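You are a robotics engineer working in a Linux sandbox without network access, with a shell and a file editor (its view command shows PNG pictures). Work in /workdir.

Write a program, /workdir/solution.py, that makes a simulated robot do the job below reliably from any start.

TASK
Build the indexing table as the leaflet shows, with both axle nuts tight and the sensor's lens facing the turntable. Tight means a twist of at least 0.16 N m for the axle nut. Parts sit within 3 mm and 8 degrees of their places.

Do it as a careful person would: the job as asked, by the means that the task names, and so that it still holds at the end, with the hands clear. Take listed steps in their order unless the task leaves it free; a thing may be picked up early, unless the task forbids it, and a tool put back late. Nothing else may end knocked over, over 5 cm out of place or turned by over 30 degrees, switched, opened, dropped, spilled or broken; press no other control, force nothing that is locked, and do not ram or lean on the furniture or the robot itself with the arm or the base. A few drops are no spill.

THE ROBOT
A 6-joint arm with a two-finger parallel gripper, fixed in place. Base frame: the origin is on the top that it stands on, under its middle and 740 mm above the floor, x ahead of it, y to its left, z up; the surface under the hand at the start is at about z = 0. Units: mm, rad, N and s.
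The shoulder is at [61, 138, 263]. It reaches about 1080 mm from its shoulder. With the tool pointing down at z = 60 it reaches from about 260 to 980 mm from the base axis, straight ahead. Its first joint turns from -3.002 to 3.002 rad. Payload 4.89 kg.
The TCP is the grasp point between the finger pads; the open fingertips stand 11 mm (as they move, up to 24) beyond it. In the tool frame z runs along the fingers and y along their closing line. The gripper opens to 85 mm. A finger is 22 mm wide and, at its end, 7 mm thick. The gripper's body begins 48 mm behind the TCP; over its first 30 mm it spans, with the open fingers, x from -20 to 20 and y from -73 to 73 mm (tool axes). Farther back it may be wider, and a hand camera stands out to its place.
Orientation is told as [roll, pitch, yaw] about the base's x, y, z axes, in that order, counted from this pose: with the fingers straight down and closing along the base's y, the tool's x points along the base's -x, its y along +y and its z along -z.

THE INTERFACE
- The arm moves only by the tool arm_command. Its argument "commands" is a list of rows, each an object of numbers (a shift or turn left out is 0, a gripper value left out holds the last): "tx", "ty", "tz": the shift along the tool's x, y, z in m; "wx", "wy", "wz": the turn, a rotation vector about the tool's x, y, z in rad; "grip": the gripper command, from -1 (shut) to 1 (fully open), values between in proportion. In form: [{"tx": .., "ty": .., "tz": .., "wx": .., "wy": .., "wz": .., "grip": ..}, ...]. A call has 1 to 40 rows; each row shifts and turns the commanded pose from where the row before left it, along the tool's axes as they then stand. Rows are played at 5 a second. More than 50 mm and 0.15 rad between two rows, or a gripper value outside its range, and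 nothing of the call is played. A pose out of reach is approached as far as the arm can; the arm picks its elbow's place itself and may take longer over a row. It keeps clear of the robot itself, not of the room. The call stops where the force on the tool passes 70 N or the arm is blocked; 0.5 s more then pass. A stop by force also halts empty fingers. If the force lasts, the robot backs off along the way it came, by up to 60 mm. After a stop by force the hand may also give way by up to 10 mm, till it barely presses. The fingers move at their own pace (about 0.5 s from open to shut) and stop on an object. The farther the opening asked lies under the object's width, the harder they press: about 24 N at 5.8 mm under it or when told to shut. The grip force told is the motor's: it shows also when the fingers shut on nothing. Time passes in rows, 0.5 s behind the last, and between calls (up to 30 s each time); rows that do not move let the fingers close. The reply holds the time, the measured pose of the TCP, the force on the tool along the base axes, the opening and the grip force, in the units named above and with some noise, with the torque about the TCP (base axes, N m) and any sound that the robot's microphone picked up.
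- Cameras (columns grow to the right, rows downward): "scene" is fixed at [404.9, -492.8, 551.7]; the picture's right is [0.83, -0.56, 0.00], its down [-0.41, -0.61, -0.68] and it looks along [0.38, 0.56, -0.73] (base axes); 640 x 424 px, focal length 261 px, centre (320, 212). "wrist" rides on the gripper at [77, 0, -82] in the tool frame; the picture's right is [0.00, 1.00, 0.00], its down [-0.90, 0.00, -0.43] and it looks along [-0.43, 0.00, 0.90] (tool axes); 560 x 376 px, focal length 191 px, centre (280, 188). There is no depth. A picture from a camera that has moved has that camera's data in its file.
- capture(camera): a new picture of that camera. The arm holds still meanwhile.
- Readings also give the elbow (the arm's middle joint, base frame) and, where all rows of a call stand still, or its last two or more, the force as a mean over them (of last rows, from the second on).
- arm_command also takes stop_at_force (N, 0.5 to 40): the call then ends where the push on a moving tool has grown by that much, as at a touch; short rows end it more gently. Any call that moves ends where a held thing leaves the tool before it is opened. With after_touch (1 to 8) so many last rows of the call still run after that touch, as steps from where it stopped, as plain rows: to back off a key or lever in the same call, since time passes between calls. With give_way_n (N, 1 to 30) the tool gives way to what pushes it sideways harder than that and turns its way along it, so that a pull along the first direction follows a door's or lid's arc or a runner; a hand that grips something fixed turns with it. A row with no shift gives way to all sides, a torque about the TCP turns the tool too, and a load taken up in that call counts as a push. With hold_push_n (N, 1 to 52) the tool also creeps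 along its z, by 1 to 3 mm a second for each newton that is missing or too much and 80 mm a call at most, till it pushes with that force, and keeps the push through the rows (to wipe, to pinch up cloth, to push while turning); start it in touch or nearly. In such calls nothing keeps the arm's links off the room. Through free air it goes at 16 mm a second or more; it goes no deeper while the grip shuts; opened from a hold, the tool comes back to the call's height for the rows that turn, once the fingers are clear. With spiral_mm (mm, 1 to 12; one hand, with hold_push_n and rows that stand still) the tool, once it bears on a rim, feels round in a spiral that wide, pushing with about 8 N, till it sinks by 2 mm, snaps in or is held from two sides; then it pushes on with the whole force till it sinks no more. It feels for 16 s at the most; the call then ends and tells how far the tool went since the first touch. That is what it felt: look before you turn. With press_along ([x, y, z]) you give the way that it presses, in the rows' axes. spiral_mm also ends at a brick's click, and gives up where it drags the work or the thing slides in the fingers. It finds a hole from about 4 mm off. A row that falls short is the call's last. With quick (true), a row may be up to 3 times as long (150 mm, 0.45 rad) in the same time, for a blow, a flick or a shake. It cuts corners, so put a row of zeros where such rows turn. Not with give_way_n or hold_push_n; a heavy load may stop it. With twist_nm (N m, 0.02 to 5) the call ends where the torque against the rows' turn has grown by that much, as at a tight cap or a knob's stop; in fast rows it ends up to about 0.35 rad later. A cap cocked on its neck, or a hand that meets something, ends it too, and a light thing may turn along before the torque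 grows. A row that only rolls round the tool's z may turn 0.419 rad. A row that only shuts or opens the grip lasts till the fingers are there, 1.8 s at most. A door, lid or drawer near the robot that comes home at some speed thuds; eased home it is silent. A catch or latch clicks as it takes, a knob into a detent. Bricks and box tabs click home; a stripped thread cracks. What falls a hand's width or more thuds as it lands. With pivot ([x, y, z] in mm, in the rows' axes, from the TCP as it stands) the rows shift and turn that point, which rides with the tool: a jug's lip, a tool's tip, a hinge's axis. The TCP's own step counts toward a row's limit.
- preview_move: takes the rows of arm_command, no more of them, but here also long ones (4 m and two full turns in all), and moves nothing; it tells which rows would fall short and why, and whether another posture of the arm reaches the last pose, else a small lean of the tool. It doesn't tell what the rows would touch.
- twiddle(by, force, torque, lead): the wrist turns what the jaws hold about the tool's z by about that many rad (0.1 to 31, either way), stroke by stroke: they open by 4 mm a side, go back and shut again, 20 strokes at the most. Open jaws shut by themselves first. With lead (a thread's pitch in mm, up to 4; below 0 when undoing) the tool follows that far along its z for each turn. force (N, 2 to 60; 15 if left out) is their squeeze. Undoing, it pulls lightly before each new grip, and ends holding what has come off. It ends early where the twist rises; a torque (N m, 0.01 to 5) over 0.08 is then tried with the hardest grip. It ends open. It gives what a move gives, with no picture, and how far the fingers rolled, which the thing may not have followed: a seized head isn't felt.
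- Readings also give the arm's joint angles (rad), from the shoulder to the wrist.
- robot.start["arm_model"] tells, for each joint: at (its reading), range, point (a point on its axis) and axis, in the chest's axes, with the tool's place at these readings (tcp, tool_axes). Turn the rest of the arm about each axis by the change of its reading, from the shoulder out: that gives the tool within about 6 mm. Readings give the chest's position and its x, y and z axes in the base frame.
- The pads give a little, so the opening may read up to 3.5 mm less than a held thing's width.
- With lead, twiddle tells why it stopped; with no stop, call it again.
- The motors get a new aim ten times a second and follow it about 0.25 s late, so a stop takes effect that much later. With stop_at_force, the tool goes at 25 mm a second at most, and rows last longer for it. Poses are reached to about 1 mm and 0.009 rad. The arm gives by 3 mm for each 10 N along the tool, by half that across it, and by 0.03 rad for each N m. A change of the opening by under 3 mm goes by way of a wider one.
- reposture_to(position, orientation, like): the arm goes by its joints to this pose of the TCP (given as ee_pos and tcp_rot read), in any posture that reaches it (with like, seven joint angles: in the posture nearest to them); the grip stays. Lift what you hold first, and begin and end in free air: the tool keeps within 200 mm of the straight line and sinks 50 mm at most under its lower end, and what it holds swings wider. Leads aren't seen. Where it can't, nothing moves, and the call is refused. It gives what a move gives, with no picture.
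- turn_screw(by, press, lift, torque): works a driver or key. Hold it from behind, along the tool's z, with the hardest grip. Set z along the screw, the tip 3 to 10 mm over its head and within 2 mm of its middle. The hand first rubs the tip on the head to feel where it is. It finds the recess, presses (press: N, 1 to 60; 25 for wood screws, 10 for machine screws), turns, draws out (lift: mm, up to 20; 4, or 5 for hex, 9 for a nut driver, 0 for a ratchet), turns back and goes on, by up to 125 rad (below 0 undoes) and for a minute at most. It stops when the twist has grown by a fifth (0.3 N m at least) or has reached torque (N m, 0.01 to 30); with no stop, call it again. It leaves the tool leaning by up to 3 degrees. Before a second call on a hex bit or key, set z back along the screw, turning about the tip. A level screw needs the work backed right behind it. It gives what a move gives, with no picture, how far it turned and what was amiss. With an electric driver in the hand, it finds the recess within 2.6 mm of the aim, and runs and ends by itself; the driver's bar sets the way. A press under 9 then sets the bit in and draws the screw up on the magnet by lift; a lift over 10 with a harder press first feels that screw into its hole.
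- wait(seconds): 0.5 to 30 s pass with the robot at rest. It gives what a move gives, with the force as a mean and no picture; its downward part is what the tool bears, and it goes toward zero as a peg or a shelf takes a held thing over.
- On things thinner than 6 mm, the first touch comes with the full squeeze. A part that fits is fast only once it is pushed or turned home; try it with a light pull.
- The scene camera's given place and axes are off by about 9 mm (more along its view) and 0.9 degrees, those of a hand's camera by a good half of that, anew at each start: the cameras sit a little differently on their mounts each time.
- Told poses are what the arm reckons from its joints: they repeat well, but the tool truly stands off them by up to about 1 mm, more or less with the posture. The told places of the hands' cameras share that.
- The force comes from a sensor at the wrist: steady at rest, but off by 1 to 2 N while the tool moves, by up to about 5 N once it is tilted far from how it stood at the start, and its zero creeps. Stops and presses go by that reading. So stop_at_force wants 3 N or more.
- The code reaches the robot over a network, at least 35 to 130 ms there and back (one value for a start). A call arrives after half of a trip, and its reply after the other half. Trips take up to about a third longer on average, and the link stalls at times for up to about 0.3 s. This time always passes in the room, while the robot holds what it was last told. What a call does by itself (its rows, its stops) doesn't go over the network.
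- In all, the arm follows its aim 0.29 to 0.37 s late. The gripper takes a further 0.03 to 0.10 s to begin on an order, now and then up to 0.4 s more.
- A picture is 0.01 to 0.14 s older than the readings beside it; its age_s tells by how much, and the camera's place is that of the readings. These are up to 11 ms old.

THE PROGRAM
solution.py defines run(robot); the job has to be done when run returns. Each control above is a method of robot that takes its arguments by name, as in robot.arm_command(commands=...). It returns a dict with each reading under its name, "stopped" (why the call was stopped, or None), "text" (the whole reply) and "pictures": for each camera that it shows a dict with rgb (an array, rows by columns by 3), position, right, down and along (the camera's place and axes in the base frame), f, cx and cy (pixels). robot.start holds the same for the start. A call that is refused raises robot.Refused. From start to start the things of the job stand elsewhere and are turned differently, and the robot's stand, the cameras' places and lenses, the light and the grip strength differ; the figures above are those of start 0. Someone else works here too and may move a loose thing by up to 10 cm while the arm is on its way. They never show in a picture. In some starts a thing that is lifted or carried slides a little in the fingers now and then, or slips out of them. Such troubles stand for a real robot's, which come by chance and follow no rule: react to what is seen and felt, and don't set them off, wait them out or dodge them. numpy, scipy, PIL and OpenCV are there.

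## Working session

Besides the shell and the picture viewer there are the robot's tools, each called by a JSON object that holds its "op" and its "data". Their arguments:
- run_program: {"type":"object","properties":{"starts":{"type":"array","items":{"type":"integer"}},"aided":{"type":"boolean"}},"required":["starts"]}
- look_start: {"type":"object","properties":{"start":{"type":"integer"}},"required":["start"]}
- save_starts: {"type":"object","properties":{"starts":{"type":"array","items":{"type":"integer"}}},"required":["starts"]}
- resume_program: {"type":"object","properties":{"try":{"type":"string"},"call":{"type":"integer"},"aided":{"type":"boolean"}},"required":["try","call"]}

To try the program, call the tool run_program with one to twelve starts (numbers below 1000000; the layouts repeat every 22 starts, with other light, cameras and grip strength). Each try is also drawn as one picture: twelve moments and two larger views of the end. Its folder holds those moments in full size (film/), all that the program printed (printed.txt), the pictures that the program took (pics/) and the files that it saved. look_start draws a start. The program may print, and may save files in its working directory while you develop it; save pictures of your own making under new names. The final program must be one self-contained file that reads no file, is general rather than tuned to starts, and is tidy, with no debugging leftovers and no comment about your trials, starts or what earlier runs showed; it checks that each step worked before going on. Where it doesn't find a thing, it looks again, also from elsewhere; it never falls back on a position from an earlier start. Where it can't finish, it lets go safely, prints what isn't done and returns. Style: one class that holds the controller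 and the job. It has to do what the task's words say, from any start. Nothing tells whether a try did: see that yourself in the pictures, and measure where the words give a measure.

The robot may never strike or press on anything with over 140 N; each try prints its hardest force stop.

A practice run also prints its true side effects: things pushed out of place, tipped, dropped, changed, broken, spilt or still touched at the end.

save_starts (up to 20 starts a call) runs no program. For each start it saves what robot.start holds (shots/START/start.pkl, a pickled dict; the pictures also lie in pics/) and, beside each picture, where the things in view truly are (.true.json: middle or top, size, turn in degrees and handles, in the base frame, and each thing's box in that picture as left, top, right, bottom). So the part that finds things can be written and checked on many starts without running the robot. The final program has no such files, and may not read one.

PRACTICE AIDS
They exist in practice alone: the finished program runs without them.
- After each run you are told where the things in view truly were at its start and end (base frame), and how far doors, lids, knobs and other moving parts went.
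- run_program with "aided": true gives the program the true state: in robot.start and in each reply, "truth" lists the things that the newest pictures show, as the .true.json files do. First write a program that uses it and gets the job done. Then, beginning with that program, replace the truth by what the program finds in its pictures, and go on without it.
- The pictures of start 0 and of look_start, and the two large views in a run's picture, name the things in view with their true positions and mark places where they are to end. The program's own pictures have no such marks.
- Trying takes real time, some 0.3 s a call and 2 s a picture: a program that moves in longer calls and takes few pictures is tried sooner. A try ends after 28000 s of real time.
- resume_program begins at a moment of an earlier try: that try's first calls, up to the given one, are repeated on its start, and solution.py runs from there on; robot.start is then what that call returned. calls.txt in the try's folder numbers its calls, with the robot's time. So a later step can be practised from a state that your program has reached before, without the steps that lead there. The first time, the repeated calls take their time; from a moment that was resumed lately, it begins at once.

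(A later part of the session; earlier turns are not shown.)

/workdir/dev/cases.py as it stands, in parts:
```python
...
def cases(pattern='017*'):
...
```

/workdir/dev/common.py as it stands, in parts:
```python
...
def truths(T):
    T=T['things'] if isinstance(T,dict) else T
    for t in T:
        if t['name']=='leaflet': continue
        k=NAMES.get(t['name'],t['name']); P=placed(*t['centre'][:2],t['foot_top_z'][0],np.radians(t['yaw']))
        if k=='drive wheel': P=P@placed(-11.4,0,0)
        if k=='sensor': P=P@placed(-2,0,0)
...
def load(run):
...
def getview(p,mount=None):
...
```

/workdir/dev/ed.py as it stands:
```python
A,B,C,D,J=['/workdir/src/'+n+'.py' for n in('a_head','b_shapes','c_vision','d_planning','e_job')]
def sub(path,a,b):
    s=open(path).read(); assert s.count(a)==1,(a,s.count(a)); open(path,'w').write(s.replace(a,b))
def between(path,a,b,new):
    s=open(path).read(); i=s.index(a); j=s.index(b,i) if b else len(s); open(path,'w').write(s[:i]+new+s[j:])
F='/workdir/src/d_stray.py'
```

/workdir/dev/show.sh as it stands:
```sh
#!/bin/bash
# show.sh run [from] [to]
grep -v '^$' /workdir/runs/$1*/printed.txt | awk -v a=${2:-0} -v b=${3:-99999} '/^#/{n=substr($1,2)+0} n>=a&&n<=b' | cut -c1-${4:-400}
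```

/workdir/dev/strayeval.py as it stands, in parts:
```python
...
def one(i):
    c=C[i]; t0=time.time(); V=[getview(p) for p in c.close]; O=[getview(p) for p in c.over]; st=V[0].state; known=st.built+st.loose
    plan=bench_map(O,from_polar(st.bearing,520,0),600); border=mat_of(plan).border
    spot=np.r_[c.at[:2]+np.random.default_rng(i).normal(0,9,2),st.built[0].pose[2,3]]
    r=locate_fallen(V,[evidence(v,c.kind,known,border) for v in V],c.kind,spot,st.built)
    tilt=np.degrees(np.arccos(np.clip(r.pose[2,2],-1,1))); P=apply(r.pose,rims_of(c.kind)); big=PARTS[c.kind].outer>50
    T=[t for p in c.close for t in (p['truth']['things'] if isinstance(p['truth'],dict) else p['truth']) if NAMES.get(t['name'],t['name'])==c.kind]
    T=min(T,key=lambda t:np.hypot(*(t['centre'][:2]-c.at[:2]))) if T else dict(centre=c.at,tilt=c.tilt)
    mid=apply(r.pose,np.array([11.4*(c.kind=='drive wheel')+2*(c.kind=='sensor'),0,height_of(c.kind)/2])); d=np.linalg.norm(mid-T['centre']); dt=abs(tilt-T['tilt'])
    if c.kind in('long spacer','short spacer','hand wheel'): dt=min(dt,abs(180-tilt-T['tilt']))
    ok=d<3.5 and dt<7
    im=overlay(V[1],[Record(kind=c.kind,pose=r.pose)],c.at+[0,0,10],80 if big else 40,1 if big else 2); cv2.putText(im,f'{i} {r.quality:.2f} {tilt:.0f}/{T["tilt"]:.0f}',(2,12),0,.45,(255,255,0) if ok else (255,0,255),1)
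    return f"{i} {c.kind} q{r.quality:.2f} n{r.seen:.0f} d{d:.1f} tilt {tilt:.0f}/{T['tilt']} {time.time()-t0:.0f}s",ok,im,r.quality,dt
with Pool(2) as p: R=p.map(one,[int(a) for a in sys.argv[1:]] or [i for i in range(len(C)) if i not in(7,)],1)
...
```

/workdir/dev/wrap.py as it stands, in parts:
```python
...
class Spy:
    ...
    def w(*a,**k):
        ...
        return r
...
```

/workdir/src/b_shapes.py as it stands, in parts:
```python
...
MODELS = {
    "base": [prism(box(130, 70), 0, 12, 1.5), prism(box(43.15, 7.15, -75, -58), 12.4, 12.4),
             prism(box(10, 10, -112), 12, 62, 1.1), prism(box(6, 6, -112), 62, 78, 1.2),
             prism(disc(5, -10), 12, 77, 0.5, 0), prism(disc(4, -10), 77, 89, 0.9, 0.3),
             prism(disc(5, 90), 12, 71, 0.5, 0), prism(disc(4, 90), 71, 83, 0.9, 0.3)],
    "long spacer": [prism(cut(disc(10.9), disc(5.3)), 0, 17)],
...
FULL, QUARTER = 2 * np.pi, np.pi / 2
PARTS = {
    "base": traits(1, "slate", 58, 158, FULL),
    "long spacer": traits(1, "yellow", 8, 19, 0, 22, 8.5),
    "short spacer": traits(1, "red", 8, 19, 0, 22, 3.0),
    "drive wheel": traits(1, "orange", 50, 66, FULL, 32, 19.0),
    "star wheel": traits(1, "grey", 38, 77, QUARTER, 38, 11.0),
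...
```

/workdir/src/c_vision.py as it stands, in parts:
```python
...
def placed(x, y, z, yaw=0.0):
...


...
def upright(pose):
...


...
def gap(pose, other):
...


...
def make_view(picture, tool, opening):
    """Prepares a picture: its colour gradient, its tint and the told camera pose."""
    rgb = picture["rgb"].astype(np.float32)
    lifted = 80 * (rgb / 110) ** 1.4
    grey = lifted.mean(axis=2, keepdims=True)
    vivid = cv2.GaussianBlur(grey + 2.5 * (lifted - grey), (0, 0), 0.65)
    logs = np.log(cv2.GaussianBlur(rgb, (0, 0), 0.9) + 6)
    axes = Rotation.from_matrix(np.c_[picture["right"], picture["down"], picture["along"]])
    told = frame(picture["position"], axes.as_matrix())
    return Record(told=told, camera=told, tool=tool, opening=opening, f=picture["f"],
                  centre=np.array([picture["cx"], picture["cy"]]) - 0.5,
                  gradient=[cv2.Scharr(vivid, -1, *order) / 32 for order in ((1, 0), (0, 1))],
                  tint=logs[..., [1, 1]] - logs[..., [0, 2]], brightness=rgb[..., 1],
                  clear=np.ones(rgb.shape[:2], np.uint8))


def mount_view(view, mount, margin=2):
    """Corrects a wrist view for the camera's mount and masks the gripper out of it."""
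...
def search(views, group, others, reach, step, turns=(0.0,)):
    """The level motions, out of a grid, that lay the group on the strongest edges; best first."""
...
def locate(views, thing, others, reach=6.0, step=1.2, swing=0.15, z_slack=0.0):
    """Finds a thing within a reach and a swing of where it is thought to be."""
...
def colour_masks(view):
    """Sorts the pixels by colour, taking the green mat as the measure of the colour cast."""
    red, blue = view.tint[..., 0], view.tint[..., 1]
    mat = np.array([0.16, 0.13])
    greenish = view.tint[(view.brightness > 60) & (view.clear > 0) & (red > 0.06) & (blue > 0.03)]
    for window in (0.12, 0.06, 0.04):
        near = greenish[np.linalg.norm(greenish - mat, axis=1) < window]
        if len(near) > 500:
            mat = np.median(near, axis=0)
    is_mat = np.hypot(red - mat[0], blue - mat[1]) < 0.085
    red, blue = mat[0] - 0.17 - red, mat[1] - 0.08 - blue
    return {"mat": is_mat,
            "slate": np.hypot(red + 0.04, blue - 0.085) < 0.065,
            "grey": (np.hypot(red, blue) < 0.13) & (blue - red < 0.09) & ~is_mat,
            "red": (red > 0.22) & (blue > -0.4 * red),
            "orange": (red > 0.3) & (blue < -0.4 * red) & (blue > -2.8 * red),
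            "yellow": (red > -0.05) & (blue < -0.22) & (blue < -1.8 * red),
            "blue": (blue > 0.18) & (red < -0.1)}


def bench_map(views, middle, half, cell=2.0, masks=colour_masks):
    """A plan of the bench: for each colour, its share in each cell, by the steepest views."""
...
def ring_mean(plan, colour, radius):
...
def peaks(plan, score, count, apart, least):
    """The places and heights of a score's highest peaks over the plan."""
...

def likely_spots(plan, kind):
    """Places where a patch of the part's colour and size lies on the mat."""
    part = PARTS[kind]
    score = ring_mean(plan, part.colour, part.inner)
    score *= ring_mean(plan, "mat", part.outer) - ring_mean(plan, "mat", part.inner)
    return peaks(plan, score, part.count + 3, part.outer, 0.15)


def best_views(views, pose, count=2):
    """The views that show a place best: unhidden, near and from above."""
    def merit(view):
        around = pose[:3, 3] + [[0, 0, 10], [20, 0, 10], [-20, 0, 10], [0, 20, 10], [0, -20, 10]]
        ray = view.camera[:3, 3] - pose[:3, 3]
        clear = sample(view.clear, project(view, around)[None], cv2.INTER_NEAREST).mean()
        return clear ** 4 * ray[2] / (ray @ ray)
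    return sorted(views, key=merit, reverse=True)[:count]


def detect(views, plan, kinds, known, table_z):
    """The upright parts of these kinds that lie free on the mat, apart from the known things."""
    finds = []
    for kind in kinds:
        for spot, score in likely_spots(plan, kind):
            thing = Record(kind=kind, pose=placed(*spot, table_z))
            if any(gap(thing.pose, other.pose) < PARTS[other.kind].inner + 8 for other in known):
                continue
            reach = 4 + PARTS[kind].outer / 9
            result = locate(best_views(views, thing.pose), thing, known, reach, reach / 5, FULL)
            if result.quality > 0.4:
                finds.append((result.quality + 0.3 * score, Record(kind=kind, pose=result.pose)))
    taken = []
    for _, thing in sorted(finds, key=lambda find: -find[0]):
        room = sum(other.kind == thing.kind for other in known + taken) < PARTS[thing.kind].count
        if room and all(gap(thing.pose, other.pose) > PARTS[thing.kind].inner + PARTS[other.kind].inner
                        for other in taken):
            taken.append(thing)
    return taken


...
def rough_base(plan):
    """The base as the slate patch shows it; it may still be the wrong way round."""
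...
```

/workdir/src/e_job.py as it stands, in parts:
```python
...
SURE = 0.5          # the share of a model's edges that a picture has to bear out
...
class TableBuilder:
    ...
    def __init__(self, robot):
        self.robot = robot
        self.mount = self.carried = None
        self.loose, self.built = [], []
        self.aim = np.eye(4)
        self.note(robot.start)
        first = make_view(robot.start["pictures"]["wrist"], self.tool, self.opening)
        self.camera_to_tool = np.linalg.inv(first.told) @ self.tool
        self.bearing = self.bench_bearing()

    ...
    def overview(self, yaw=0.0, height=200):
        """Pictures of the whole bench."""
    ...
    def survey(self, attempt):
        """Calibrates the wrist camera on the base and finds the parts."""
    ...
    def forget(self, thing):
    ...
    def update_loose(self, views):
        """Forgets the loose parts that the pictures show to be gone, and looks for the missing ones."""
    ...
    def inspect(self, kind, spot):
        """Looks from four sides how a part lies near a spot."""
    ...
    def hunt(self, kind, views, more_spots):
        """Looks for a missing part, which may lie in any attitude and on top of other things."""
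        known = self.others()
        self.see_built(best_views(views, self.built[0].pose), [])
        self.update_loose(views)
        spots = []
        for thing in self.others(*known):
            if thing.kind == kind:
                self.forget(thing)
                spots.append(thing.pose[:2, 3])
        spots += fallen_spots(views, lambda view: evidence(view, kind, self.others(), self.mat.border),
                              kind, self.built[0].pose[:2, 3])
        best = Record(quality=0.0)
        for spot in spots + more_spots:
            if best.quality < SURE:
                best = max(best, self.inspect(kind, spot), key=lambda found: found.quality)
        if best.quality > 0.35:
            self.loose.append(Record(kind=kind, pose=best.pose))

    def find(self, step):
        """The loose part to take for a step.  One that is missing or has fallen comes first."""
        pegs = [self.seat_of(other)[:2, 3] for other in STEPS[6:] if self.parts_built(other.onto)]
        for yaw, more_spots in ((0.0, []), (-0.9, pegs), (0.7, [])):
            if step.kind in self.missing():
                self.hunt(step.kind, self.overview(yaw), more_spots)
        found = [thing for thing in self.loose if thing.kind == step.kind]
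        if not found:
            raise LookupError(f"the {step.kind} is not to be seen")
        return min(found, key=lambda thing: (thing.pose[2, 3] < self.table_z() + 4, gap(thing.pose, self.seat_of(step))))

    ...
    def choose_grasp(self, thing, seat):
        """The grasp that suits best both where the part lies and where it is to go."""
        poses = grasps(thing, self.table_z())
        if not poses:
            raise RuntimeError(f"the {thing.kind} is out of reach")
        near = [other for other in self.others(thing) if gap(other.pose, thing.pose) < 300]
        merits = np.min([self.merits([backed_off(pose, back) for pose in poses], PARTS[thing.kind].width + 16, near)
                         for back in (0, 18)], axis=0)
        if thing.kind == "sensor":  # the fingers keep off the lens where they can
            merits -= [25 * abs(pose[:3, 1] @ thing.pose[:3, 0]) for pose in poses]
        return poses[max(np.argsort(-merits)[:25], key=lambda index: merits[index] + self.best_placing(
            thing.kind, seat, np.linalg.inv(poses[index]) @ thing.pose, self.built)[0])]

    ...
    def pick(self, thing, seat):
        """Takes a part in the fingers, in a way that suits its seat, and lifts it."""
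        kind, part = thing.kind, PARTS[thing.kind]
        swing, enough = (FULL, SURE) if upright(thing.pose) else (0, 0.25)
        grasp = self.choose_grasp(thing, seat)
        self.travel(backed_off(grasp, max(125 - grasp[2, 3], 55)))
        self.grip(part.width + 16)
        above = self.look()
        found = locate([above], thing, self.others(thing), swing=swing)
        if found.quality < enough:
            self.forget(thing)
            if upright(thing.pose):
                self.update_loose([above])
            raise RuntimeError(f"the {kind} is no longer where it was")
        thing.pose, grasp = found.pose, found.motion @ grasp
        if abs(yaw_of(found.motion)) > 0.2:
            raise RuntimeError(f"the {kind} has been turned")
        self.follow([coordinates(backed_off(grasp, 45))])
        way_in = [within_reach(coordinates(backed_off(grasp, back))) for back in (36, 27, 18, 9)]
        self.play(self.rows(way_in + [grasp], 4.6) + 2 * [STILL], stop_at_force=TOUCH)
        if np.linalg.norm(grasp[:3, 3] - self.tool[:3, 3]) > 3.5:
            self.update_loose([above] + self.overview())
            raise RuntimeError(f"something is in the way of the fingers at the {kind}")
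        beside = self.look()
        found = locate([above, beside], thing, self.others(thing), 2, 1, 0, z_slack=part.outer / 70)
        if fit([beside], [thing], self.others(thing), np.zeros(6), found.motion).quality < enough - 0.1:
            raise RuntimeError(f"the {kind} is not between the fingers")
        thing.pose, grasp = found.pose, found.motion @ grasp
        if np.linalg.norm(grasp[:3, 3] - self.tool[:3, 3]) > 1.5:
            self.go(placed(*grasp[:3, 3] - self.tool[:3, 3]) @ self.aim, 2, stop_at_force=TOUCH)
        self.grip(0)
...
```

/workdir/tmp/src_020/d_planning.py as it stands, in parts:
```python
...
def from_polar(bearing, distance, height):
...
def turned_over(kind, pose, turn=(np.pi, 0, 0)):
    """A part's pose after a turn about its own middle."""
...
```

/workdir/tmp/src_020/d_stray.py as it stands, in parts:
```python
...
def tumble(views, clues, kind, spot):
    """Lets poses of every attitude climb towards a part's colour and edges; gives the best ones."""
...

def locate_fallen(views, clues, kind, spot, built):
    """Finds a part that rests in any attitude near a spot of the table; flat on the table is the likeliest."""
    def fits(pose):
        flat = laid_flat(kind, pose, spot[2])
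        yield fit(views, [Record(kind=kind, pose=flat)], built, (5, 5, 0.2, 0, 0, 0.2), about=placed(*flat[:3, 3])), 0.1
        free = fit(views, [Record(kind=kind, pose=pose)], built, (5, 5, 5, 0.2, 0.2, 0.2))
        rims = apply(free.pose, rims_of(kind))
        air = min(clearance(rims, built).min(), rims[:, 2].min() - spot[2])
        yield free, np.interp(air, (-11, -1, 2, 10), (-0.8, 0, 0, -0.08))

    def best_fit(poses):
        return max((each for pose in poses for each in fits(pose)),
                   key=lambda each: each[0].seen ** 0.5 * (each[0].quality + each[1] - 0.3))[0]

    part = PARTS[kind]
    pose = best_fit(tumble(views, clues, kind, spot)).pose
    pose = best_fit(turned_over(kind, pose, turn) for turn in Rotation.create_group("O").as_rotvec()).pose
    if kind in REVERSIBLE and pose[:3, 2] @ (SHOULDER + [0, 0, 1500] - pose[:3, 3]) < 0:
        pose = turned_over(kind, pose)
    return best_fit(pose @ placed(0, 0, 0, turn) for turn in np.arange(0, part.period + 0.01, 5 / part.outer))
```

```bash
cd /workdir && python - <<'E'
exec(open('dev/ed.py').read())
sub(C,'''brightness=rgb[..., 1],
                  clear=''','''brightness=rgb[..., 1],
                  glare=rgb.min(axis=2) > 220, clear=''')
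sub(C,'''    is_mat = np.hypot(red - mat[0], blue - mat[1]) < 0.085
    red, blue = mat[0] - 0.17 - red, mat[1] - 0.08 - blue
''','''    is_mat = (np.hypot(red - mat[0], blue - mat[1]) < 0.085) & ~view.glare
    red, blue = np.where(view.glare, 0, [mat[0] - 0.17 - red, mat[1] - 0.08 - blue])
''')
between(C,'def likely_spots','def best_views','''def likely_spots(plan, kind, known=()):
    """Places where an unknown patch of the part's size lies on the mat; those of its colour first."""
    part = PARTS[kind]
    score = 0.3 + 0.7 * ring_mean(plan, part.colour, part.inner)
    score *= ring_mean(plan, "mat", part.outer) - ring_mean(plan, "mat", part.inner)
    for thing in known:
        where = (thing.pose[:2, 3] - plan.corner) / plan.cell
        cv2.circle(score, where.astype(int).tolist(), int((PARTS[thing.kind].inner + 8) / plan.cell), 0, -1)
    return peaks(plan, score, part.count + 3, part.outer, 0.15)


''')
sub(C,'''in likely_spots(plan, kind):
            thing = Record(kind=kind, pose=placed(*spot, table_z))
            if any(gap(thing.pose, other.pose) < PARTS[other.kind].inner + 8 for other in known):
                continue
''','''in likely_spots(plan, kind, known):
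            thing = Record(kind=kind, pose=placed(*spot, table_z))
''')
E
cat > dev/surveyeval.py <<'E'
# margins of detect on the stored surveys
exec(open('/workdir/dev/common.py').read())
from multiprocessing import Pool
cv2.setNumThreads(1)
def one(r):
    L=load(r); S=[]
    for p in L:
        if 'pick' in p['name']: break
        S.append(p)
    if len(S)!=10 or len(L)<11 or not p['truth']: return []
    st=Record(**pickle.loads(p['state'])); V=[getview(q,st.mount) for q in S]
    T=[t for q in S for t in truths(q['truth'])]; plan=bench_map(V,from_polar(st.bearing,520,0),600); out=[]; z=st.built[0].pose[2,3]
    rb=rough_base(bench_map([mount_view(getview(q),np.eye(4),22) for q in S[:4]],from_polar(st.bearing,520,0),600))
    if gap(rb.pose,st.built[0].pose)>25: print(r,'BASE',gap(rb.pose,st.built[0].pose))
    for kind in list(PARTS)[1:]:
        for spot,score in likely_spots(plan,kind,st.built):
            th=Record(kind=kind,pose=placed(*spot,z)); reach=4+PARTS[kind].outer/9
            f=locate(best_views(V,th.pose),th,st.built,reach,reach/5,FULL)
            t=min(T,key=lambda t:gap(t.pose,f.pose)); d=gap(t.pose,f.pose)
            out.append((r,kind,'true' if t.kind==kind and d<4 else 'other' if d<PARTS[kind].inner+PARTS[t.kind].inner else 'nothing',f.quality,score,t.kind))
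    D=detect(V,plan,list(PARTS)[1:],st.built,z); good=sum(any(t.kind==d.kind and gap(t.pose,d.pose)<4 for t in T) for d in D)
    if good!=13: print(r,'FOUND',good,len(D))
    return out
with Pool(2) as p: R=sum(p.map(one,sys.argv[1:],1),[])
pickle.dump(R,open('/workdir/tmp/survey.pkl','wb'))
for kind in list(PARTS)[1:]:
    print(kind)
    for c in('true','other','nothing'):
        x=sorted([(round(e[3],2),round(e[4],2))+((e[5],) if c=='other' else ()) for e in R if e[1]==kind and e[2]==c],key=lambda e:(e[0]+.3*e[1])*(1 if c=='true' else -1))
        print('   ',c,len(x),[tuple(float(a) if not isinstance(a,str) else a for a in e) for e in x[:4]])
E
time OMP_NUM_THREADS=1 python dev/surveyeval.py $(ls runs | grep '^021\|^016\|^014')
```

```text
long spacer
    true 28 [(0.71, 0.87), (0.9, 0.79), (0.87, 0.95), (0.91, 0.91)]
    other 84 [(0.64, 0.3, 'short spacer'), (0.54, 0.3, 'nut'), (0.52, 0.3, 'short spacer'), (0.52, 0.3, 'nut')]
    nothing 0 []
short spacer
    true 28 [(0.64, 0.91), (0.86, 0.96), (0.9, 0.96), (0.91, 0.98)]
    other 82 [(0.91, 0.29, 'long spacer'), (0.91, 0.29, 'long spacer'), (0.82, 0.28, 'long spacer'), (0.65, 0.29, 'long spacer')]
    nothing 2 [(0.31, 0.2), (0.26, 0.21)]
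drive wheel
    true 28 [(0.72, 0.78), (0.79, 0.79), (0.81, 0.8), (0.83, 0.75)]
    other 0 []
    nothing 3 [(0.21, 0.16), (0.18, 0.15), (0.17, 0.15)]
star wheel
    true 28 [(0.82, 1.0), (0.82, 1.0), (0.85, 0.99), (0.85, 0.99)]
    other 28 [(0.26, 0.73, 'turntable'), (0.26, 0.64, 'turntable'), (0.23, 0.72, 'turntable'), (0.21, 0.78, 'turntable')]
    nothing 56 [(0.26, 0.52), (0.24, 0.5), (0.23, 0.52), (0.21, 0.51)]
hand wheel
    true 28 [(0.86, 0.9), (0.87, 0.89), (0.87, 0.91), (0.91, 0.79)]
    other 84 [(0.46, 0.28, 'nest'), (0.4, 0.28, 'nest'), (0.39, 0.29, 'nest'), (0.38, 0.29, 'nest')]
    nothing 0 []
turntable
    true 28 [(0.81, 1.0), (0.84, 1.0), (0.87, 0.97), (0.88, 0.99)]
    other 0 []
    nothing 84 [(0.27, 0.28), (0.26, 0.31), (0.25, 0.26), (0.25, 0.26)]
nut
    true 56 [(0.51, 1.0), (0.57, 1.0), (0.64, 0.9), (0.74, 0.63)]
    other 13 [(0.59, 0.53, 'nest'), (0.5, 0.52, 'nest'), (0.34, 0.52, 'nest'), (0.3, 0.53, 'nest')]
    nothing 71 [(0.48, 0.56), (0.35, 0.57), (0.34, 0.58), (0.33, 0.55)]
nest
    true 112 [(0.49, 0.55), (0.54, 0.56), (0.55, 0.53), (0.55, 0.59)]
    other 82 [(0.26, 0.53, 'star wheel'), (0.25, 0.49, 'star wheel'), (0.23, 0.55, 'star wheel'), (0.23, 0.54, 'star wheel')]
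    nothing 2 [(0.18, 0.45), (0.14, 0.46)]
sensor
    true 28 [(0.67, 0.71), (0.68, 0.79), (0.74, 0.69), (0.75, 0.69)]
    other 84 [(0.37, 0.84, 'long spacer'), (0.31, 0.96, 'long spacer'), (0.33, 0.88, 'long spacer'), (0.3, 0.94, 'long spacer')]
    nothing 0 []
real	2m34.104s
user	4m57.828s
sys	0m3.334s
```

```bash
cd /workdir && python - <<'E'
exec(open('dev/ed.py').read())
sub(C,'''            if result.quality > 0.4:
                finds.append((result.quality + 0.3 * score,''','''            if result.quality > max(0.4, 0.95 - score):
                finds.append((result.quality + score,''')
E
sed -i 's/ok,im,r.quality,dt$/ok,im,r.quality,dt,r.seen/' dev/strayeval.py; echo "print('seen',np.sort([r[5] for r in R if r[1]])[:12])" >> dev/strayeval.py; time OMP_NUM_THREADS=1 python dev/strayeval.py
```

```text
16 nut q0.26 n221 d10.0 tilt 90/167 7s
30 nut q0.20 n252 d29.8 tilt 90/0 6s
44 nut q0.39 n280 d3.4 tilt 75/90 8s
45 nest q0.64 n404 d55.1 tilt 11/0 8s
64 nut q0.31 n266 d44.0 tilt 90/0 7s
ok 59 of 64 q [0.39 0.48 0.5  0.61 0.62 0.65 0.66 0.67 0.68 0.72] dt [0.97 1.08 1.24 1.31 1.5  1.64 1.84 3.73 3.75 5.06]
seen [188.1 188.5 189.5 190.3 191.4 194.2 211.6 211.8 212.4 212.6 224.  243.4]
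real	5m18.484s
user	10m1.129s
sys	0m20.579s
```

```bash
cd /workdir && dev/show.sh 021_start31 278 300 190 | grep -v still_there; dev/show.sh 021_start31 225 258 190 | grep -v "FIT see_built"
```

```text
#278 PIC 60 look<pick<fit_part
    FIT pick nest q0.86 n101 [256.20 729.13 -0.71 y0.0 t0.0] d[ 0.26 -0.16  0.  ] dy0.0 TRUE [257.00 729.00 0.00 y-81.0 t0.0] 0
#279 t775 follow<pick<fit_part n4  p[256.6, 728.1, 68.0] r[0.003, 0.005, 0.97] F[-1.3, -0.3, 1.3] M0.01 w64.0 g0.1 
#280 t778 pick<fit_part<<lambda> n12 {'stop_at_force': 7.0} p[255.7, 728.5, 23.4] r[0.004, 0.005, 0.972] F[-1.4, -0.1, 2.1] M0.02 w64.0 g0.1 
#281 PIC 61 look<pick<fit_part
    FIT pick nest q0.88 n203 [256.27 728.97 -1.01 y0.0 t0.0] d[ 0.07 -0.15 -0.3 ] dy0.0 TRUE [257.00 729.00 0.00 y-81.0 t0.0] 0
    FIT pick nest q0.89 n102 [256.27 728.97 -1.01 y0.0 t0.0] d[ 0.07 -0.15 -0.3 ] dy0.0 TRUE [257.00 729.00 0.00 y-81.0 t0.0] 0
#282 t780 grip<pick<fit_part n2  p[255.7, 728.6, 23.6] r[0.003, 0.005, 0.97] F[-1.2, -0.2, 1.3] M0.0 w48.0 g19.8 
#283 PIC 62 look<pick<fit_part
    FIT pick nest q0.83 n83 [255.66 729.25 -1.01 y0.0 t0.0] d[-0.61  0.28 -0.  ] dy0.0 TRUE [256.00 729.00 0.00 y-81.0 t0.0] 0
#284 t783 go<pick<fit_part n5  p[255.6, 728.4, 48.0] r[0.003, 0.005, 0.97] F[-1.2, -0.2, 0.9] M-0.02 w0.0 g15.0 stopped in row 5: the held thing left the tool; the commanded pose is 
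Trying again: the nest has slipped out of the fingers.
#285 t785 follow<travel<overview n9  p[274.6, 645.5, 240.6] r[0.002, 0.302, 1.251] F[-2.7, 0.6, 0.5] M0.08 w0.0 g15.1 
#286 t787 grip<overview<find n2  p[274.5, 645.5, 240.5] r[0.002, 0.302, 1.251] F[-2.4, 0.2, 0.4] M0.07 w85.1 g0.0 
#287 PIC 63 look<overview<find
#288 t789 follow<travel<look_from n7  p[331.0, 814.8, 239.5] r[0.0, 0.0, 1.252] F[-1.5, -0.6, 1.3] M0.02 w85.1 g0.1 
#289 PIC 64 look<look_from<overview
#290 t792 follow<travel<look_from n11  p[217.2, 474.6, 239.8] r[-0.002, 0.302, 1.249] F[-1.9, 0.6, 0.9] M0.08 w85.1 g0.0 
#291 PIC 65 look<look_from<overview
#292 t794 follow<travel<look_from n7  p[163.5, 311.9, 240.8] r[0.0, 0.602, 1.248] F[-2.7, 0.7, 0.6] M0.14 w85.1 g0.1 
#293 PIC 66 look<look_from<overview
    FIT see_built base q0.70 n978 [189.55 477.91 -0.50 y88.9 t0.0] d[-0.34  0.33 -0.01] dy0.0 TRUE [190.00 477.00 0.00 y89.0 t0.0] 0
    FIT see_built drive wheel q0.88 n120 [191.44 567.87 21.50 y88.9 t0.0] d[ 0.14 -0.02 -0.  ] dy-0.2 TRUE [191.80 567.60 22.00 y89.0 t0.0] 0
    FIT see_built star wheel q0.06 n0 [189.36 467.92 28.50 y89.0 t0.0] d[0. 0. 0.] dy-0.0 TRUE [190.00 467.00 29.00 y179.0 t0.0] 0
    FIT see_built hand wheel q0.54 n55 [191.45 567.79 55.50 y-1.1 t0.0] d[ 0.15 -0.1  -0.  ] dy-0.1 TRUE [192.00 567.00 56.00 y-1.0 t0.0] 0
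    FIT see_built hand wheel q0.58 n54 [191.65 567.70 55.50 y-1.5 t0.0] d[ 0.35 -0.2   0.  ] dy-0.4 TRUE [192.00 567.00 56.00 y-1.0 t0.0] 0
    FIT see_built turntable q0.69 n449 [189.03 467.77 55.50 y-1.2 t0.0] d[-0.32 -0.14 -0.  ] dy0.6 TRUE [190.00 467.00 56.00 y89.0 t0.0] 0
    DETECT [('nest', '[255.17 729.46 -0.50 y-0.0 t0.0]')]
#294 t800 follow<travel<look_from n15  p[255.0, 727.9, 142.5] r[-0.001, -0.003, -0.191] F[-1.7, -0.2, 1.2] M0.0 w85.1 g0.1 
#295 PIC 67 look<look_from<inspect
#296 t804 follow<travel<look_from n15  p[254.5, 729.5, 142.7] r[0.004, 0.1, 1.311] F[-1.4, -0.6, 1.4] M0.03 w85.1 g0.0 
#297 PIC 68 look<look_from<inspect
#298 t806 follow<travel<look_from n7  p[259.8, 743.2, 143.7] r[0.0, 0.503, 1.307] F[-2.2, 0.5, 1.0] M0.11 w85.1 g0.0 
#299 PIC 69 look<look_from<inspect
#300 t810 follow<travel<look_from n16  p[255.0, 729.0, 143.3] r[0.005, -0.005, 2.81] F[-1.2, 0.0, 1.6] M0.0 w85.1 g0.0 
#225 t543 go<settle<tighten n3  p[192.1, 567.5, 106.6] r[0.0, 0.0, 1.337] F[-1.1, -0.4, 0.5] M-0.01 w39.0 g0.1 
#226 t607 tighten<<lambda><persist n0 {'by': 18, 'force': 20, 'torque': 0.2, 'lead': 1.25} p[192.3, 567.0, 102.6] r[-0.009, 0.005, -0.946] F[-0.9, -0.6, 0.4] M0.01 w44.2 g0.0 
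    TEXT mean force: [-1.17, -0.73, 0.57] | moment: [0.07, -0.17, 0.01] | fingers rolled: 17.994 | strokes: 7
#227 t608 go<tighten<<lambda> n3  p[192.2, 567.0, 102.6] r[-0.009, 0.005, -0.946] F[-1.1, -0.9, 0.4] M0.02 w44.2 g0.0 
#228 t610 go<settle<tighten n3  p[192.2, 567.0, 102.6] r[-0.009, 0.005, -0.946] F[-1.2, -1.0, 0.4] M0.0 w44.2 g0.1 
#229 t611 go<settle<tighten n3  p[191.2, 567.4, 102.4] r[-0.009, 0.005, -0.946] F[-1.2, -0.7, 0.7] M0.03 w44.2 g0.1 
#230 t673 tighten<<lambda><persist n0 {'by': 18, 'force': 20, 'torque': 0.2, 'lead': 1.25} p[191.8, 567.5, 99.5] r[-0.004, 0.002, -1.466] F[-1.4, -0.5, 0.5] M0.0 w44.2 g0.1 
    TEXT mean force: [-0.99, -0.51, 0.42] | moment: [0.06, -0.21, 0.0] | fingers rolled: 16.232 | strokes: 6
#231 t674 go<tighten<<lambda> n3  p[191.7, 567.6, 101.3] r[-0.004, 0.002, -1.466] F[-1.4, -0.3, 0.7] M0.01 w44.2 g0.0 
#232 t709 tighten<<lambda><persist n0 {'by': 18, 'force': 20, 'torque': 0.2, 'lead': 1.25} p[191.9, 566.6, 100.9] r[0.011, 0.004, 1.248] F[-1.3, -0.6, 0.7] M-0.02 w44.2 g0.0 the twist at the
    TEXT mean force: [-1.42, -0.48, 1.04] | moment: [0.09, -0.19, -0.02] | fingers rolled: 3.159 | strokes: 4 | stopped: the twist at the wrist rose to the torque asked for
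#233 t710 follow<tighten<<lambda> n3  p[192.2, 567.7, 97.8] r[0.002, 0.003, 1.339] F[-1.4, -0.5, 1.0] M-0.01 w44.2 g0.1 
#234 t712 go<settle<tighten n3  p[192.2, 567.7, 97.8] r[0.002, 0.003, 1.339] F[-1.9, -0.6, 0.8] M0.0 w44.2 g0.1 
#235 t713 go<settle<tighten n3  p[190.9, 567.0, 97.9] r[0.002, 0.003, 1.339] F[-1.6, -0.8, 0.8] M-0.02 w44.2 g0.1 
#236 t714 go<settle<tighten n3  p[191.4, 567.9, 97.9] r[0.002, 0.003, 1.339] F[-1.3, -1.0, 0.3] M0.01 w44.2 g0.1 
#237 t715 twist<tighten<<lambda> n0  p[191.4, 567.9, 98.0] r[0.002, 0.003, 1.339] F[-1.3, -0.7, 0.2] M0.0 w44.2 g0.1 
#238 t716 grip<twist<tighten n2  p[191.8, 567.7, 98.1] r[-0.002, -0.002, 1.339] F[-1.0, -0.4, 0.4] M-0.01 w28.8 g20.0 
#239 t718 twist<tighten<<lambda> n3  p[191.8, 567.7, 98.1] r[-0.002, -0.002, 1.272] F[-1.7, 0.0, 0.6] M0.19 w28.8 g19.8 
#240 t719 twist<tighten<<lambda> n3  p[191.8, 567.7, 98.1] r[-0.002, -0.002, 1.195] F[-1.2, -0.8, 0.8] M0.18 w28.8 g19.5 
#241 t720 twist<tighten<<lambda> n3  p[191.9, 567.9, 98.1] r[-0.003, -0.001, 1.124] F[-0.5, -0.9, 0.5] M0.13 w28.8 g19.3 
#242 t722 twist<tighten<<lambda> n3  p[192.0, 568.0, 98.1] r[-0.003, -0.005, 1.044] F[2.4, 0.9, 0.7] M0.16 w28.8 g19.1 
#243 t723 twist<tighten<<lambda> n3  p[192.2, 568.0, 98.2] r[0.0, -0.007, 0.974] F[2.7, 0.9, 0.3] M0.19 w28.8 g19.4 
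#244 t724 twist<tighten<<lambda> n3  p[192.0, 567.8, 98.2] r[-0.002, -0.004, 0.899] F[2.5, -1.7, 0.8] M0.2 w28.8 g19.1 
#245 t726 twist<tighten<<lambda> n3  p[192.0, 567.7, 98.1] r[-0.001, -0.004, 0.824] F[1.8, -2.3, 0.6] M0.18 w28.8 g19.1 
#246 t727 twist<tighten<<lambda> n3  p[191.8, 567.5, 98.1] r[-0.004, -0.003, 0.747] F[1.8, -2.1, 0.3] M0.21 w28.8 g19.8 
#247 t728 twist<tighten<<lambda> n3  p[191.6, 567.3, 98.0] r[0.0, 0.0, 0.674] F[-0.9, -0.4, 1.0] M0.19 w28.8 g19.8 
#248 t730 twist<tighten<<lambda> n3  p[191.6, 567.2, 98.0] r[0.0, -0.002, 0.597] F[-1.2, -0.2, 0.7] M0.14 w28.8 g19.8 
#249 t731 twist<tighten<<lambda> n3  p[191.5, 567.2, 98.0] r[0.0, 0.0, 0.525] F[-1.1, -0.7, 0.7] M0.19 w28.8 g19.4 
#250 t732 twist<tighten<<lambda> n3  p[191.7, 567.4, 98.0] r[-0.002, 0.0, 0.45] F[-1.5, -2.9, 1.6] M0.17 w28.8 g19.8 
#251 t734 twist<tighten<<lambda> n3  p[191.6, 567.3, 98.0] r[-0.004, 0.0, 0.377] F[-1.3, -0.6, 0.9] M0.16 w28.8 g19.3 
#252 t735 twist<tighten<<lambda> n3  p[191.6, 567.3, 97.9] r[-0.004, 0.0, 0.302] F[-1.3, 0.1, 0.6] M0.17 w28.8 g19.5 
#253 t736 twist<tighten<<lambda> n3  p[191.5, 567.3, 97.9] r[-0.004, 0.0, 0.229] F[-1.0, -0.4, 0.6] M0.19 w28.8 g19.3 
#254 t738 twist<tighten<<lambda> n3  p[191.4, 567.3, 97.9] r[-0.002, 0.0, 0.152] F[-1.3, -0.4, 0.9] M0.19 w28.8 g18.6 
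#255 t739 grip<twist<tighten n2  p[191.4, 567.3, 97.9] r[-0.002, 0.0, 0.143] F[-1.3, -0.2, 0.8] M0.0 w42.9 g0.0 
#256 t741 follow<tighten<<lambda> n4  p[191.2, 567.4, 143.6] r[0.002, -0.004, 0.143] F[-1.3, -0.1, -0.1] M0.0 w42.9 g0.0 
#257 t742 follow<travel<look_from n4  p[248.4, 548.8, 143.2] r[0.002, -0.002, 0.143] F[-1.6, -0.3, 0.2] M0.02 w42.9 g0.0 
#258 PIC 54 look<look_from<see_on_peg
    PEG nut h0.84 [191.55 567.67 71.27 y88.6 t0.0] TRUE [192.00 567.00 71.00 y-142.0 t0.0] 0
TORQUE 0.2 0.8388180055567271
```

```bash
cd /workdir && python - <<'E'
import glob,re,numpy as np
rows=[]
for f in glob.glob('runs/*/printed.txt'):
    cur=[];g=0
    for l in open(f):
        if ' twist<tighten' in l and ' n3 ' in l:
            cur.append(float(re.search(r' M(\S+)',l).group(1))); g=float(re.search(r' g([\d.]+)',l).group(1))
        if l.startswith('TORQUE') and cur: rows.append((g,f.split('/')[1],len(cur),round(np.mean(cur),3),max(cur))); cur=[]
rows.sort(); print(len(rows)); [print(r) for r in rows[:16]]; print([r[0] for r in rows[::2]])
E
```

```text
64
(18.6, '021_start31', 16, np.float64(0.178), 0.21)
(19.5, '016_start20', 16, np.float64(0.162), 0.21)
(19.9, '021_start31', 8, np.float64(0.202), 0.24)
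(20.2, '016_start19', 7, np.float64(0.19), 0.22)
(20.2, '016_start20', 16, np.float64(0.171), 0.23)
(20.7, '016_start19', 2, np.float64(0.24), 0.25)
(21.0, '021_start25', 2, np.float64(0.245), 0.26)
(21.2, '021_start25', 8, np.float64(0.212), 0.26)
(22.3, '018_start16', 10, np.float64(0.195), 0.25)
(22.6, '018_start16', 2, np.float64(0.215), 0.23)
(22.9, '014_start10', 16, np.float64(0.148), 0.22)
(22.9, '014_start10', 16, np.float64(0.152), 0.2)
(22.9, '016_start14', 16, np.float64(0.169), 0.23)
(23.7, '016_start14', 3, np.float64(0.173), 0.2)
(23.8, '021_start24', 2, np.float64(0.255), 0.26)
(23.9, '021_start24', 4, np.float64(0.202), 0.23)
[18.6, 19.9, 20.2, 21.0, 22.3, 22.9, 22.9, 23.8, 26.7, 27.4, 27.4, 27.7, 29.9, 30.4, 31.6, 31.8, 32.6, 33.6, 33.8, 33.9, 34.2, 34.6, 34.8, 35.9, 37.3, 39.7, 39.8, 40.4, 41.0, 42.9, 43.0, 43.2]
```

```bash
cd /workdir && python - <<'E'
import glob,re,numpy as np
for f in sorted(glob.glob('runs/*/printed.txt')):
    cur=[];g=0;idle=[];W=[]
    for l in open(f):
        if ('settle<tighten' in l or 'follow<tighten' in l or ('twist<tighten' in l and ' n0 ' in l)) and not cur: idle.append(float(re.search(r' M(\S+)',l).group(1)))
        if ' twist<tighten' in l and ' n3 ' in l:
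            cur.append(float(re.search(r' M(\S+)',l).group(1))); g=float(re.search(r' g([\d.]+)',l).group(1)); W.append(float(re.search(r' w([\d.]+)',l).group(1)))
        if l.startswith('TORQUE') and cur:
            if len(cur)>6: print(f.split('/')[1],g,'idle',[int(round(100*c)) for c in idle[-3:]],[int(round(100*c)) for c in cur],min(W),max(W),l.split()[1][:4])
            cur=[];idle=[];W=[]
d=[]
for f in glob.glob('runs/021*/printed.txt'):
    p=None
    for l in open(f):
        m=re.search(r' M(-?[\d.]+) w',l)
        if not m: continue
        if 'grip<pick' in l and p and 'travel<pick' in p[0]: d.append(float(m.group(1))-p[1])
        p=(l,float(m.group(1)))
print('noise',np.std(d)/2**.5)
E
```

```text
013_start1 41.4 idle [-1, -2, -2] [23, 29, 28, 32, 34, 24, 34, 37] 28.8 28.8 0.36
013_start1 40.9 idle [-2, -2, -2] [20, 25, 28, 36, 26, 22, 26, 27] 28.8 28.8 0.30
013_start2 27.4 idle [0, 1, 1] [26, 18, 15, 20, 19, 14, 21, 24] 28.8 28.8 0.22
013_start2 27.4 idle [0, -1, 0] [13, 17, 18, 11, 16, 23, 18, 18] 28.8 28.8 0.18
013_start3 36.0 idle [0, 0, 0] [25, 27, 31, 30, 26, 23, 32, 34] 28.8 28.8 0.32
013_start3 35.9 idle [0, 0, 0] [28, 27, 30, 35, 28, 23, 27, 27] 28.8 28.8 0.3
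013_start4 31.7 idle [1, 1, 1] [20, 31, 33, 36, 29, 25, 31, 29] 28.9 28.9 0.32
013_start4 32.8 idle [4, 3, 3] [24, 30, 28, 34, 37, 33, 29, 36] 28.9 28.9 0.32
014_start10 22.9 idle [-1, -3, -2] [13, 15, 15, 12, 15, 18, 16, 17, 19, 17, 12, 14, 16, 9, 15, 20] 28.8 28.8 0.21
014_start10 22.9 idle [1, -1, 0] [17, 11, 16, 19, 13, 10, 17, 16, 11, 15, 22, 15, 13, 18, 15, 8] 28.8 28.8 0.19
016_start14 22.9 idle [0, 1, 2] [15, 19, 16, 14, 19, 19, 13, 19, 23, 16, 14, 16, 16, 11, 17, 23] 28.8 28.8 0.21
016_start15 27.7 idle [2, 3, 4] [28, 20, 18, 23, 22, 17, 23, 30] 28.8 28.8 0.24
016_start19 20.2 idle [1, 0, 1] [21, 17, 17, 22, 17, 17, 22] 28.8 28.8 0.21
016_start20 19.5 idle [1, 1] [12, 16, 21, 17, 17, 20, 20, 12, 14, 17, 14, 13, 18, 19, 11, 19] 28.8 28.8 0.19
016_start20 20.2 idle [1, 1] [20, 21, 12, 16, 17, 17, 15, 19, 18, 15, 20, 23, 16, 13, 15, 17] 28.8 28.8 0.19
018_start16 22.3 idle [0, -1, 1] [19, 21, 25, 21, 15, 16, 21, 19, 16, 22] 28.8 28.8 0.21
021_start25 21.2 idle [2, 2, 2] [21, 21, 16, 19, 26, 21, 21, 25] 28.9 28.9 0.23
021_start31 19.9 idle [0, 1, 1] [21, 19, 17, 24, 18, 18, 21, 24] 28.8 28.8 0.22
021_start31 18.6 idle [-2, 1, 0] [19, 18, 13, 16, 19, 20, 18, 21, 19, 14, 19, 17, 16, 17, 19, 19] 28.8 28.8 0.2
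noise 0.007048796676823283
```

View /workdir/tmp/m.png

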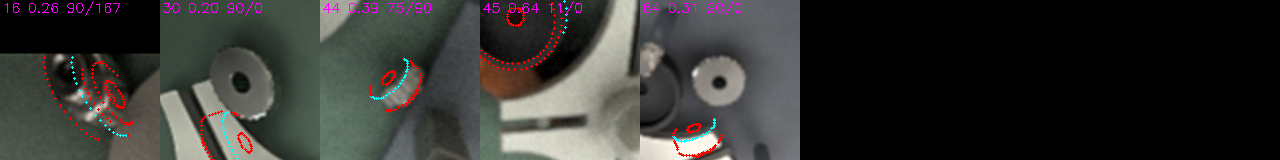

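```bash
cd /workdir && grep -B2 "slipped out" runs/*/printed.txt | grep -v "TEXT\|^--\|FIT" | cut -c1-190; cat dev/slides.sh; dev/slides.sh 021 | head -30
```

```text
runs/016_start16/printed.txt-#127 t252 follow<pick<fit_part n3  p[141.7, 225.9, 41.0] r[0.003, 0.363, 1.499] F[-0.4, -0.9, -4.0] M0.04 w41.5 g22.4 
runs/016_start16/printed.txt-#128 t254 follow<travel<place n13  p[187.1, 427.4, 152.5] r[-0.002, 0.363, 1.433] F[-0.4, -1.9, -1.9] M0.01 w0.0 g18.9 stopped in row 10: the held thing left the
runs/016_start16/printed.txt:Trying again: the turntable has slipped out of the fingers.
runs/016_start20/printed.txt-#66 t128 go<pick<fit_part n5  p[767.1, 153.4, 66.2] r[0.0, 0.0, -0.826] F[0.6, 0.0, -2.2] M0.01 w32.0 g19.4 
runs/016_start20/printed.txt-#67 t130 follow<travel<place n17  p[712.3, 106.4, 149.9] r[0.004, -0.002, -0.347] F[-0.4, 0.1, 0.4] M-0.03 w0.0 g15.8 stopped in row 8: the held thing left the t
runs/016_start20/printed.txt:Trying again: the drive wheel has slipped out of the fingers.
runs/016_start20/printed.txt-#144 t269 go<pick<fit_part n4  p[204.4, 99.7, 41.8] r[0.005, 0.542, 0.508] F[0.9, -0.3, -3.6] M-0.07 w41.6 g19.5 
runs/016_start20/printed.txt-#145 t270 follow<pick<fit_part n4  p[253.2, 88.0, 44.3] r[-0.007, 0.541, 0.501] F[1.9, 3.3, 7.9] M0.03 w37.2 g17.4 
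runs/016_start20/printed.txt:Trying again: the turntable has slipped out of the fingers.
runs/017_start1/printed.txt-#128 t225 go<pick<DEVMAIN n5  p[23.2, 233.5, 57.0] r[-0.002, 0.299, 1.711] F[1.5, -0.5, 0.7] M-0.07 w0.0 g30.6 stopped in row 5: the held thing left the tool; the
runs/017_start1/printed.txt:EXP fail the turntable has slipped out of the fingers
runs/018_start16/printed.txt-#320 t870 follow<travel<place n26  p[204.4, 367.7, 151.3] r[0.005, -0.005, -0.401] F[0.0, 0.4, -0.3] M0.01 w0.0 g18.3 stopped in row 17: the held thing left the 
runs/018_start16/printed.txt:Trying again: the sensor has slipped out of the fingers.
runs/021_start27/printed.txt-#313 t827 follow<travel<place n13  p[106.3, 667.5, 152.0] r[-0.003, -0.004, 1.702] F[0.1, 0.1, -0.1] M0.0 w0.0 g22.7 stopped in row 10: the held thing left the t
runs/021_start27/printed.txt:Trying again: the sensor has slipped out of the fingers.
runs/021_start28/printed.txt-#281 t806 follow<travel<place n14  p[79.6, 520.1, 151.9] r[-0.006, -0.011, 0.551] F[0.8, -0.3, 0.0] M0.0 w0.0 g27.4 stopped in row 11: the held thing left the to
runs/021_start28/printed.txt:Trying again: the nest has slipped out of the fingers.
runs/021_start31/printed.txt-#284 t783 go<pick<fit_part n5  p[255.6, 728.4, 48.0] r[0.003, 0.005, 0.97] F[-1.2, -0.2, 0.9] M-0.02 w0.0 g15.0 stopped in row 5: the held thing left the tool; t
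runs/021_start31/printed.txt:Trying again: the nest has slipped out of the fingers.
#!/bin/bash
for d in /workdir/runs/$1*; do grep -h 'see_carried' $d/printed.txt | python3 -c "
import sys,re
for l in sys.stdin:
    m=re.search(r'see_carried (.*) q(\S+) n.* t(\S+)\] d\[(.*?)\] dy(\S+) (?:.*\] (\S+))?$',l)
    d=[float(x) for x in m[4].split()]
    if max(map(abs,d))>1.2 or float(m[3])>1 or float(m[6] or 0)>2 or float(m[2])<.45 or abs(float(m[5]))>1.5: print('$d'[14:],m[1],'q',m[2],'tilt',m[3],'true',m[6],'d',d,'dy',m[5])
"; grep -v '^$' $d/printed.txt | awk -v d=$d '/see_carried/{c=$3" "$4} /spiral_mm/{n=$1; getline; sub(/.*first touch/,""); print "   spiral",substr(d,15),n,c,substr($0,1,22)}'; done
021_start22 drive wheel q 0.91 tilt 1.0 true 2 d [0.16, -0.02, -2.18] dy -2.8
   spiral 021_start22 #98 star wheel : [0.2, -0.1, -7.4] | 
   spiral 021_start23 #67 short spacer : [0.5, -0.9, 0.0] | s
   spiral 021_start23 #146 turntable q0.83 : [-0.6, -0.9, -0.2] |
   spiral 021_start24 #79 drive wheel : [0.4, -0.9, 0.0] | s
   spiral 021_start24 #99 star wheel : [0.0, -0.1, -0.3] | 
021_start25 star wheel q 0.68 tilt 0.3 true 0 d [0.02, 0.07, -3.19] dy 1.7
021_start25 turntable q 0.81 tilt 0.5 true 1 d [0.07, 0.03, -4.16] dy -2.5
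021_start25 nut q 0.73 tilt 0.1 true 0 d [-0.0, 0.06, -2.25] dy 0.0
   spiral 021_start25 #71 drive wheel : [-0.1, -0.6, -31.8] 
   spiral 021_start25 #90 star wheel : [0.4, -0.1, -0.3] | 
   spiral 021_start25 #94 star wheel : [-0.5, 0.8, -0.3] | 
   spiral 021_start25 #137 turntable q0.81 : [1.8, -1.2, -4.1] | 
   spiral 021_start26 #71 drive wheel : [0.1, -0.5, -0.4]
   spiral 021_start26 #94 star wheel : [0.1, -0.3, -7.5] | 
021_start27 nut q 0.83 tilt 0.4 true 1 d [0.05, -0.01, -1.36] dy 0.0
021_start27 nut q 0.69 tilt 0.2 true 3 d [-0.01, -0.02, -0.42] dy 0.0
   spiral 021_start27 #101 star wheel : [0.4, -0.7, -0.2] | 
   spiral 021_start27 #375 sensor q0.91 : [0.4, -2.2, -15.9] |
021_start28 long spacer q 0.92 tilt 0.4 true 0 d [-0.04, 0.01, -1.99] dy -0.0
021_start28 star wheel q 0.82 tilt 0.2 true 0 d [-0.03, -0.03, -5.73] dy -1.1
021_start28 sensor q 0.92 tilt 0.3 true 0 d [-0.03, -0.01, -2.37] dy -0.0
   spiral 021_start28 #93 star wheel : [-0.3, -0.9, 0.0] | 
021_start29 drive wheel q 0.89 tilt 1.4 true 1 d [0.46, 0.06, -3.18] dy 1.3
021_start29 sensor q 0.77 tilt 0.2 true 3 d [0.01, 0.04, -2.53] dy -0.1
   spiral 021_start29 #100 star wheel : [0.2, 0.2, -8.1] | s
   spiral 021_start29 #204 nut q0.90 : [-0.1, -0.2, -0.4] |
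   spiral 021_start30 #76 drive wheel : [-0.1, -0.2, -31.8] 
021_start31 drive wheel q 0.85 tilt 0.9 true 1 d [-0.07, 0.37, -3.77] dy 2.1
   spiral 021_start31 #84 drive wheel : [0.2, -1.4, -31.7] |
```

```bash
cd /workdir && python - <<'E'
exec(open('dev/ed.py').read())
sub(F,'''def locate_fallen(views''','''def standing_poses(views, kind, spot, built):
    """Where a part may stand near a spot, either way up: on the table or level with a built part's top."""
    for level in {spot[2]} | {round(thing.pose[2, 3] + MODELS[thing.kind][0].high) for thing in built}:
        for pose in (placed(*spot[:2], level), turned_over(kind, placed(*spot[:2], level))):
            yield search(views, [Record(kind=kind, pose=pose)], [], 30, 1.5)[0] @ pose


def locate_fallen(views''')
sub(F,'''    pose = best_fit(tumble(views, clues, kind, spot)).pose
''','''    pose = best_fit([*tumble(views, clues, kind, spot), *standing_poses(views, kind, spot, built)]).pose
''')
between(J,'        best = Record(quality=0.0)\n','    def find(','''        best = Record(quality=0.0)
        for spot in spots + more_spots:
            found = self.inspect(kind, spot)
            if found.seen > 100 and found.quality > best.quality:
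                best = found
            if best.quality > SURE:
                break
        if best.quality > 0.37:
            self.loose.append(Record(kind=kind, pose=best.pose))

''')
sub(J,'''        self.loose, self.built = [], []
''','''        self.loose, self.built, self.blocked_grasps = [], [], []
''')
sub(J,'''        if thing.kind == "sensor":  # the''','''        for blocked in self.blocked_grasps:
            merits -= [20 * (gap(pose, blocked) < 25) * (pose[:3, 1] @ blocked[:3, 1]) ** 4 for pose in poses]
        if thing.kind == "sensor":  # the''')
sub(J,'''        if found.quality < enough:
            self.forget(thing)''','''        if found.quality < enough or found.seen < 10:
            self.forget(thing)''')
sub(J,'''            self.update_loose([above] + self.overview())
''','''            self.blocked_grasps.append(grasp)
            if not upright(thing.pose):
                self.forget(thing)
            self.update_loose([above] + self.overview())
''')
E
python - <<'E'
import pickle
C=pickle.load(open('/workdir/tmp/cases.pkl','rb'))
open('/workdir/tmp/ids','w').write(' '.join(str(i) for i,c in enumerate(C) if c.kind in('nut','nest','short spacer','long spacer') and i!=7))
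E
time OMP_NUM_THREADS=1 python dev/strayeval.py $(cat tmp/ids); cat dev/x_drop2.py
```

```text
16 nut q0.26 n221 d10.0 tilt 90/167 6s
44 nut q0.39 n280 d3.4 tilt 75/90 9s
45 nest q0.64 n404 d55.1 tilt 11/0 9s
ok 32 of 35 q [0.61 0.62 0.65 0.67 0.69 0.72 0.72 0.72 0.73 0.76] dt [0.97 1.08 1.18 1.24 1.5  1.84 3.05 3.73 3.75 5.06]
seen [143.7 188.1 189.4 189.5 189.7 190.4 191.4 194.5 211.3 211.6 224.  243.4]
def DEVMAIN(job):
    seed=int(abs(job.tool[0,3]*10+job.robot.start['pictures']['wrist']['f']*1000))%100000; rng=np.random.default_rng(seed)
    job.survey(0)
    k=rng.choice([0,2,2,3,4,5,6]); print('EXP built',k)
    for step in STEPS[:k]: job.persist(lambda _: job.fit_part(step), 6)
    rest=STEPS[k:]; rest=[rest[0]]+[rest[i] for i in 1+rng.permutation(len(rest)-1)]; nests=0
    for step in rest:
        kind=step.kind; nests+=kind=='nest'
        if kind=='nest' and nests>2: continue
        step=leaflet_step(kind,'base',(rng.uniform(-110,90),0,60),10)
        if not any(t.kind==kind for t in job.loose): continue
        try:
            job.pick(step)
            big=PARTS[kind].outer>50
            spot=job.seat_of(step)[:3,3]+turn_z(job.bearing+rng.uniform(-3.3,.2))[:,0]*rng.uniform(40 if big else 0,130 if big else 190)
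            lean=0 if big or rng.random()<.4 else rng.uniform(.5,1)
            c=coordinates(job.tool); P=tool_pose([*spot[:2],CRUISE+10],polar(spot)[0]+(0 if lean else c[3]-c[0]),lean or c[4],c[5])
            way=unit((job.seat_of(step)[:3,3]-spot)*[1,1,0]); run=60 if big else rng.choice([10,60])
            job.travel(placed(*-way*run)@P,200)
        except RuntimeError as e: print('EXP fail',e); job.let_go(); continue
        job.carried=None
        rows=job.rows([placed(*way*run)@job.aim],42); rows[0]['grip']=(job.opening+6)/42.5-1
        job.play(rows+[STILL]*8)
        views=job.overview(0,200); T=[]
        for p in job.robot.log[-4:]: T+=[t for t in truths(p['truth']) if t.kind==kind and all(gap(t.pose,o.pose)>6 for o in job.loose+getattr(job,'gone',[]) if o.kind==kind)]
        if not T: print('EXP',kind,'vanished'); continue
        t=min(T,key=lambda t:gap(t.pose,P)); spot=t.pose[:3,3]+rng.normal(0,8,3); n=len(job.robot.log)
        try:
            h=110+PARTS[kind].outer+(20 if big else 0)
            close=[job.look_from(tool_pose([*spot[:2],h],polar(spot)[0]+yaw),h if i else 200) for i,yaw in enumerate((-2.4,-.8,.8,2.4))]
        except RuntimeError as e: print('EXP fail',e); continue
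        print('EXP CASE',n,kind,t.tilt,ps(t.pose))
        m=len(job.loose); job.update_loose(views+close)
        if not any(gap(t.pose,o.pose)<6 and o.kind==kind for o in job.loose): job.gone=getattr(job,'gone',[])+[t]
        else: job.gone=getattr(job,'gone',[])
real	2m38.356s
user	4m53.340s
sys	0m11.856s
```

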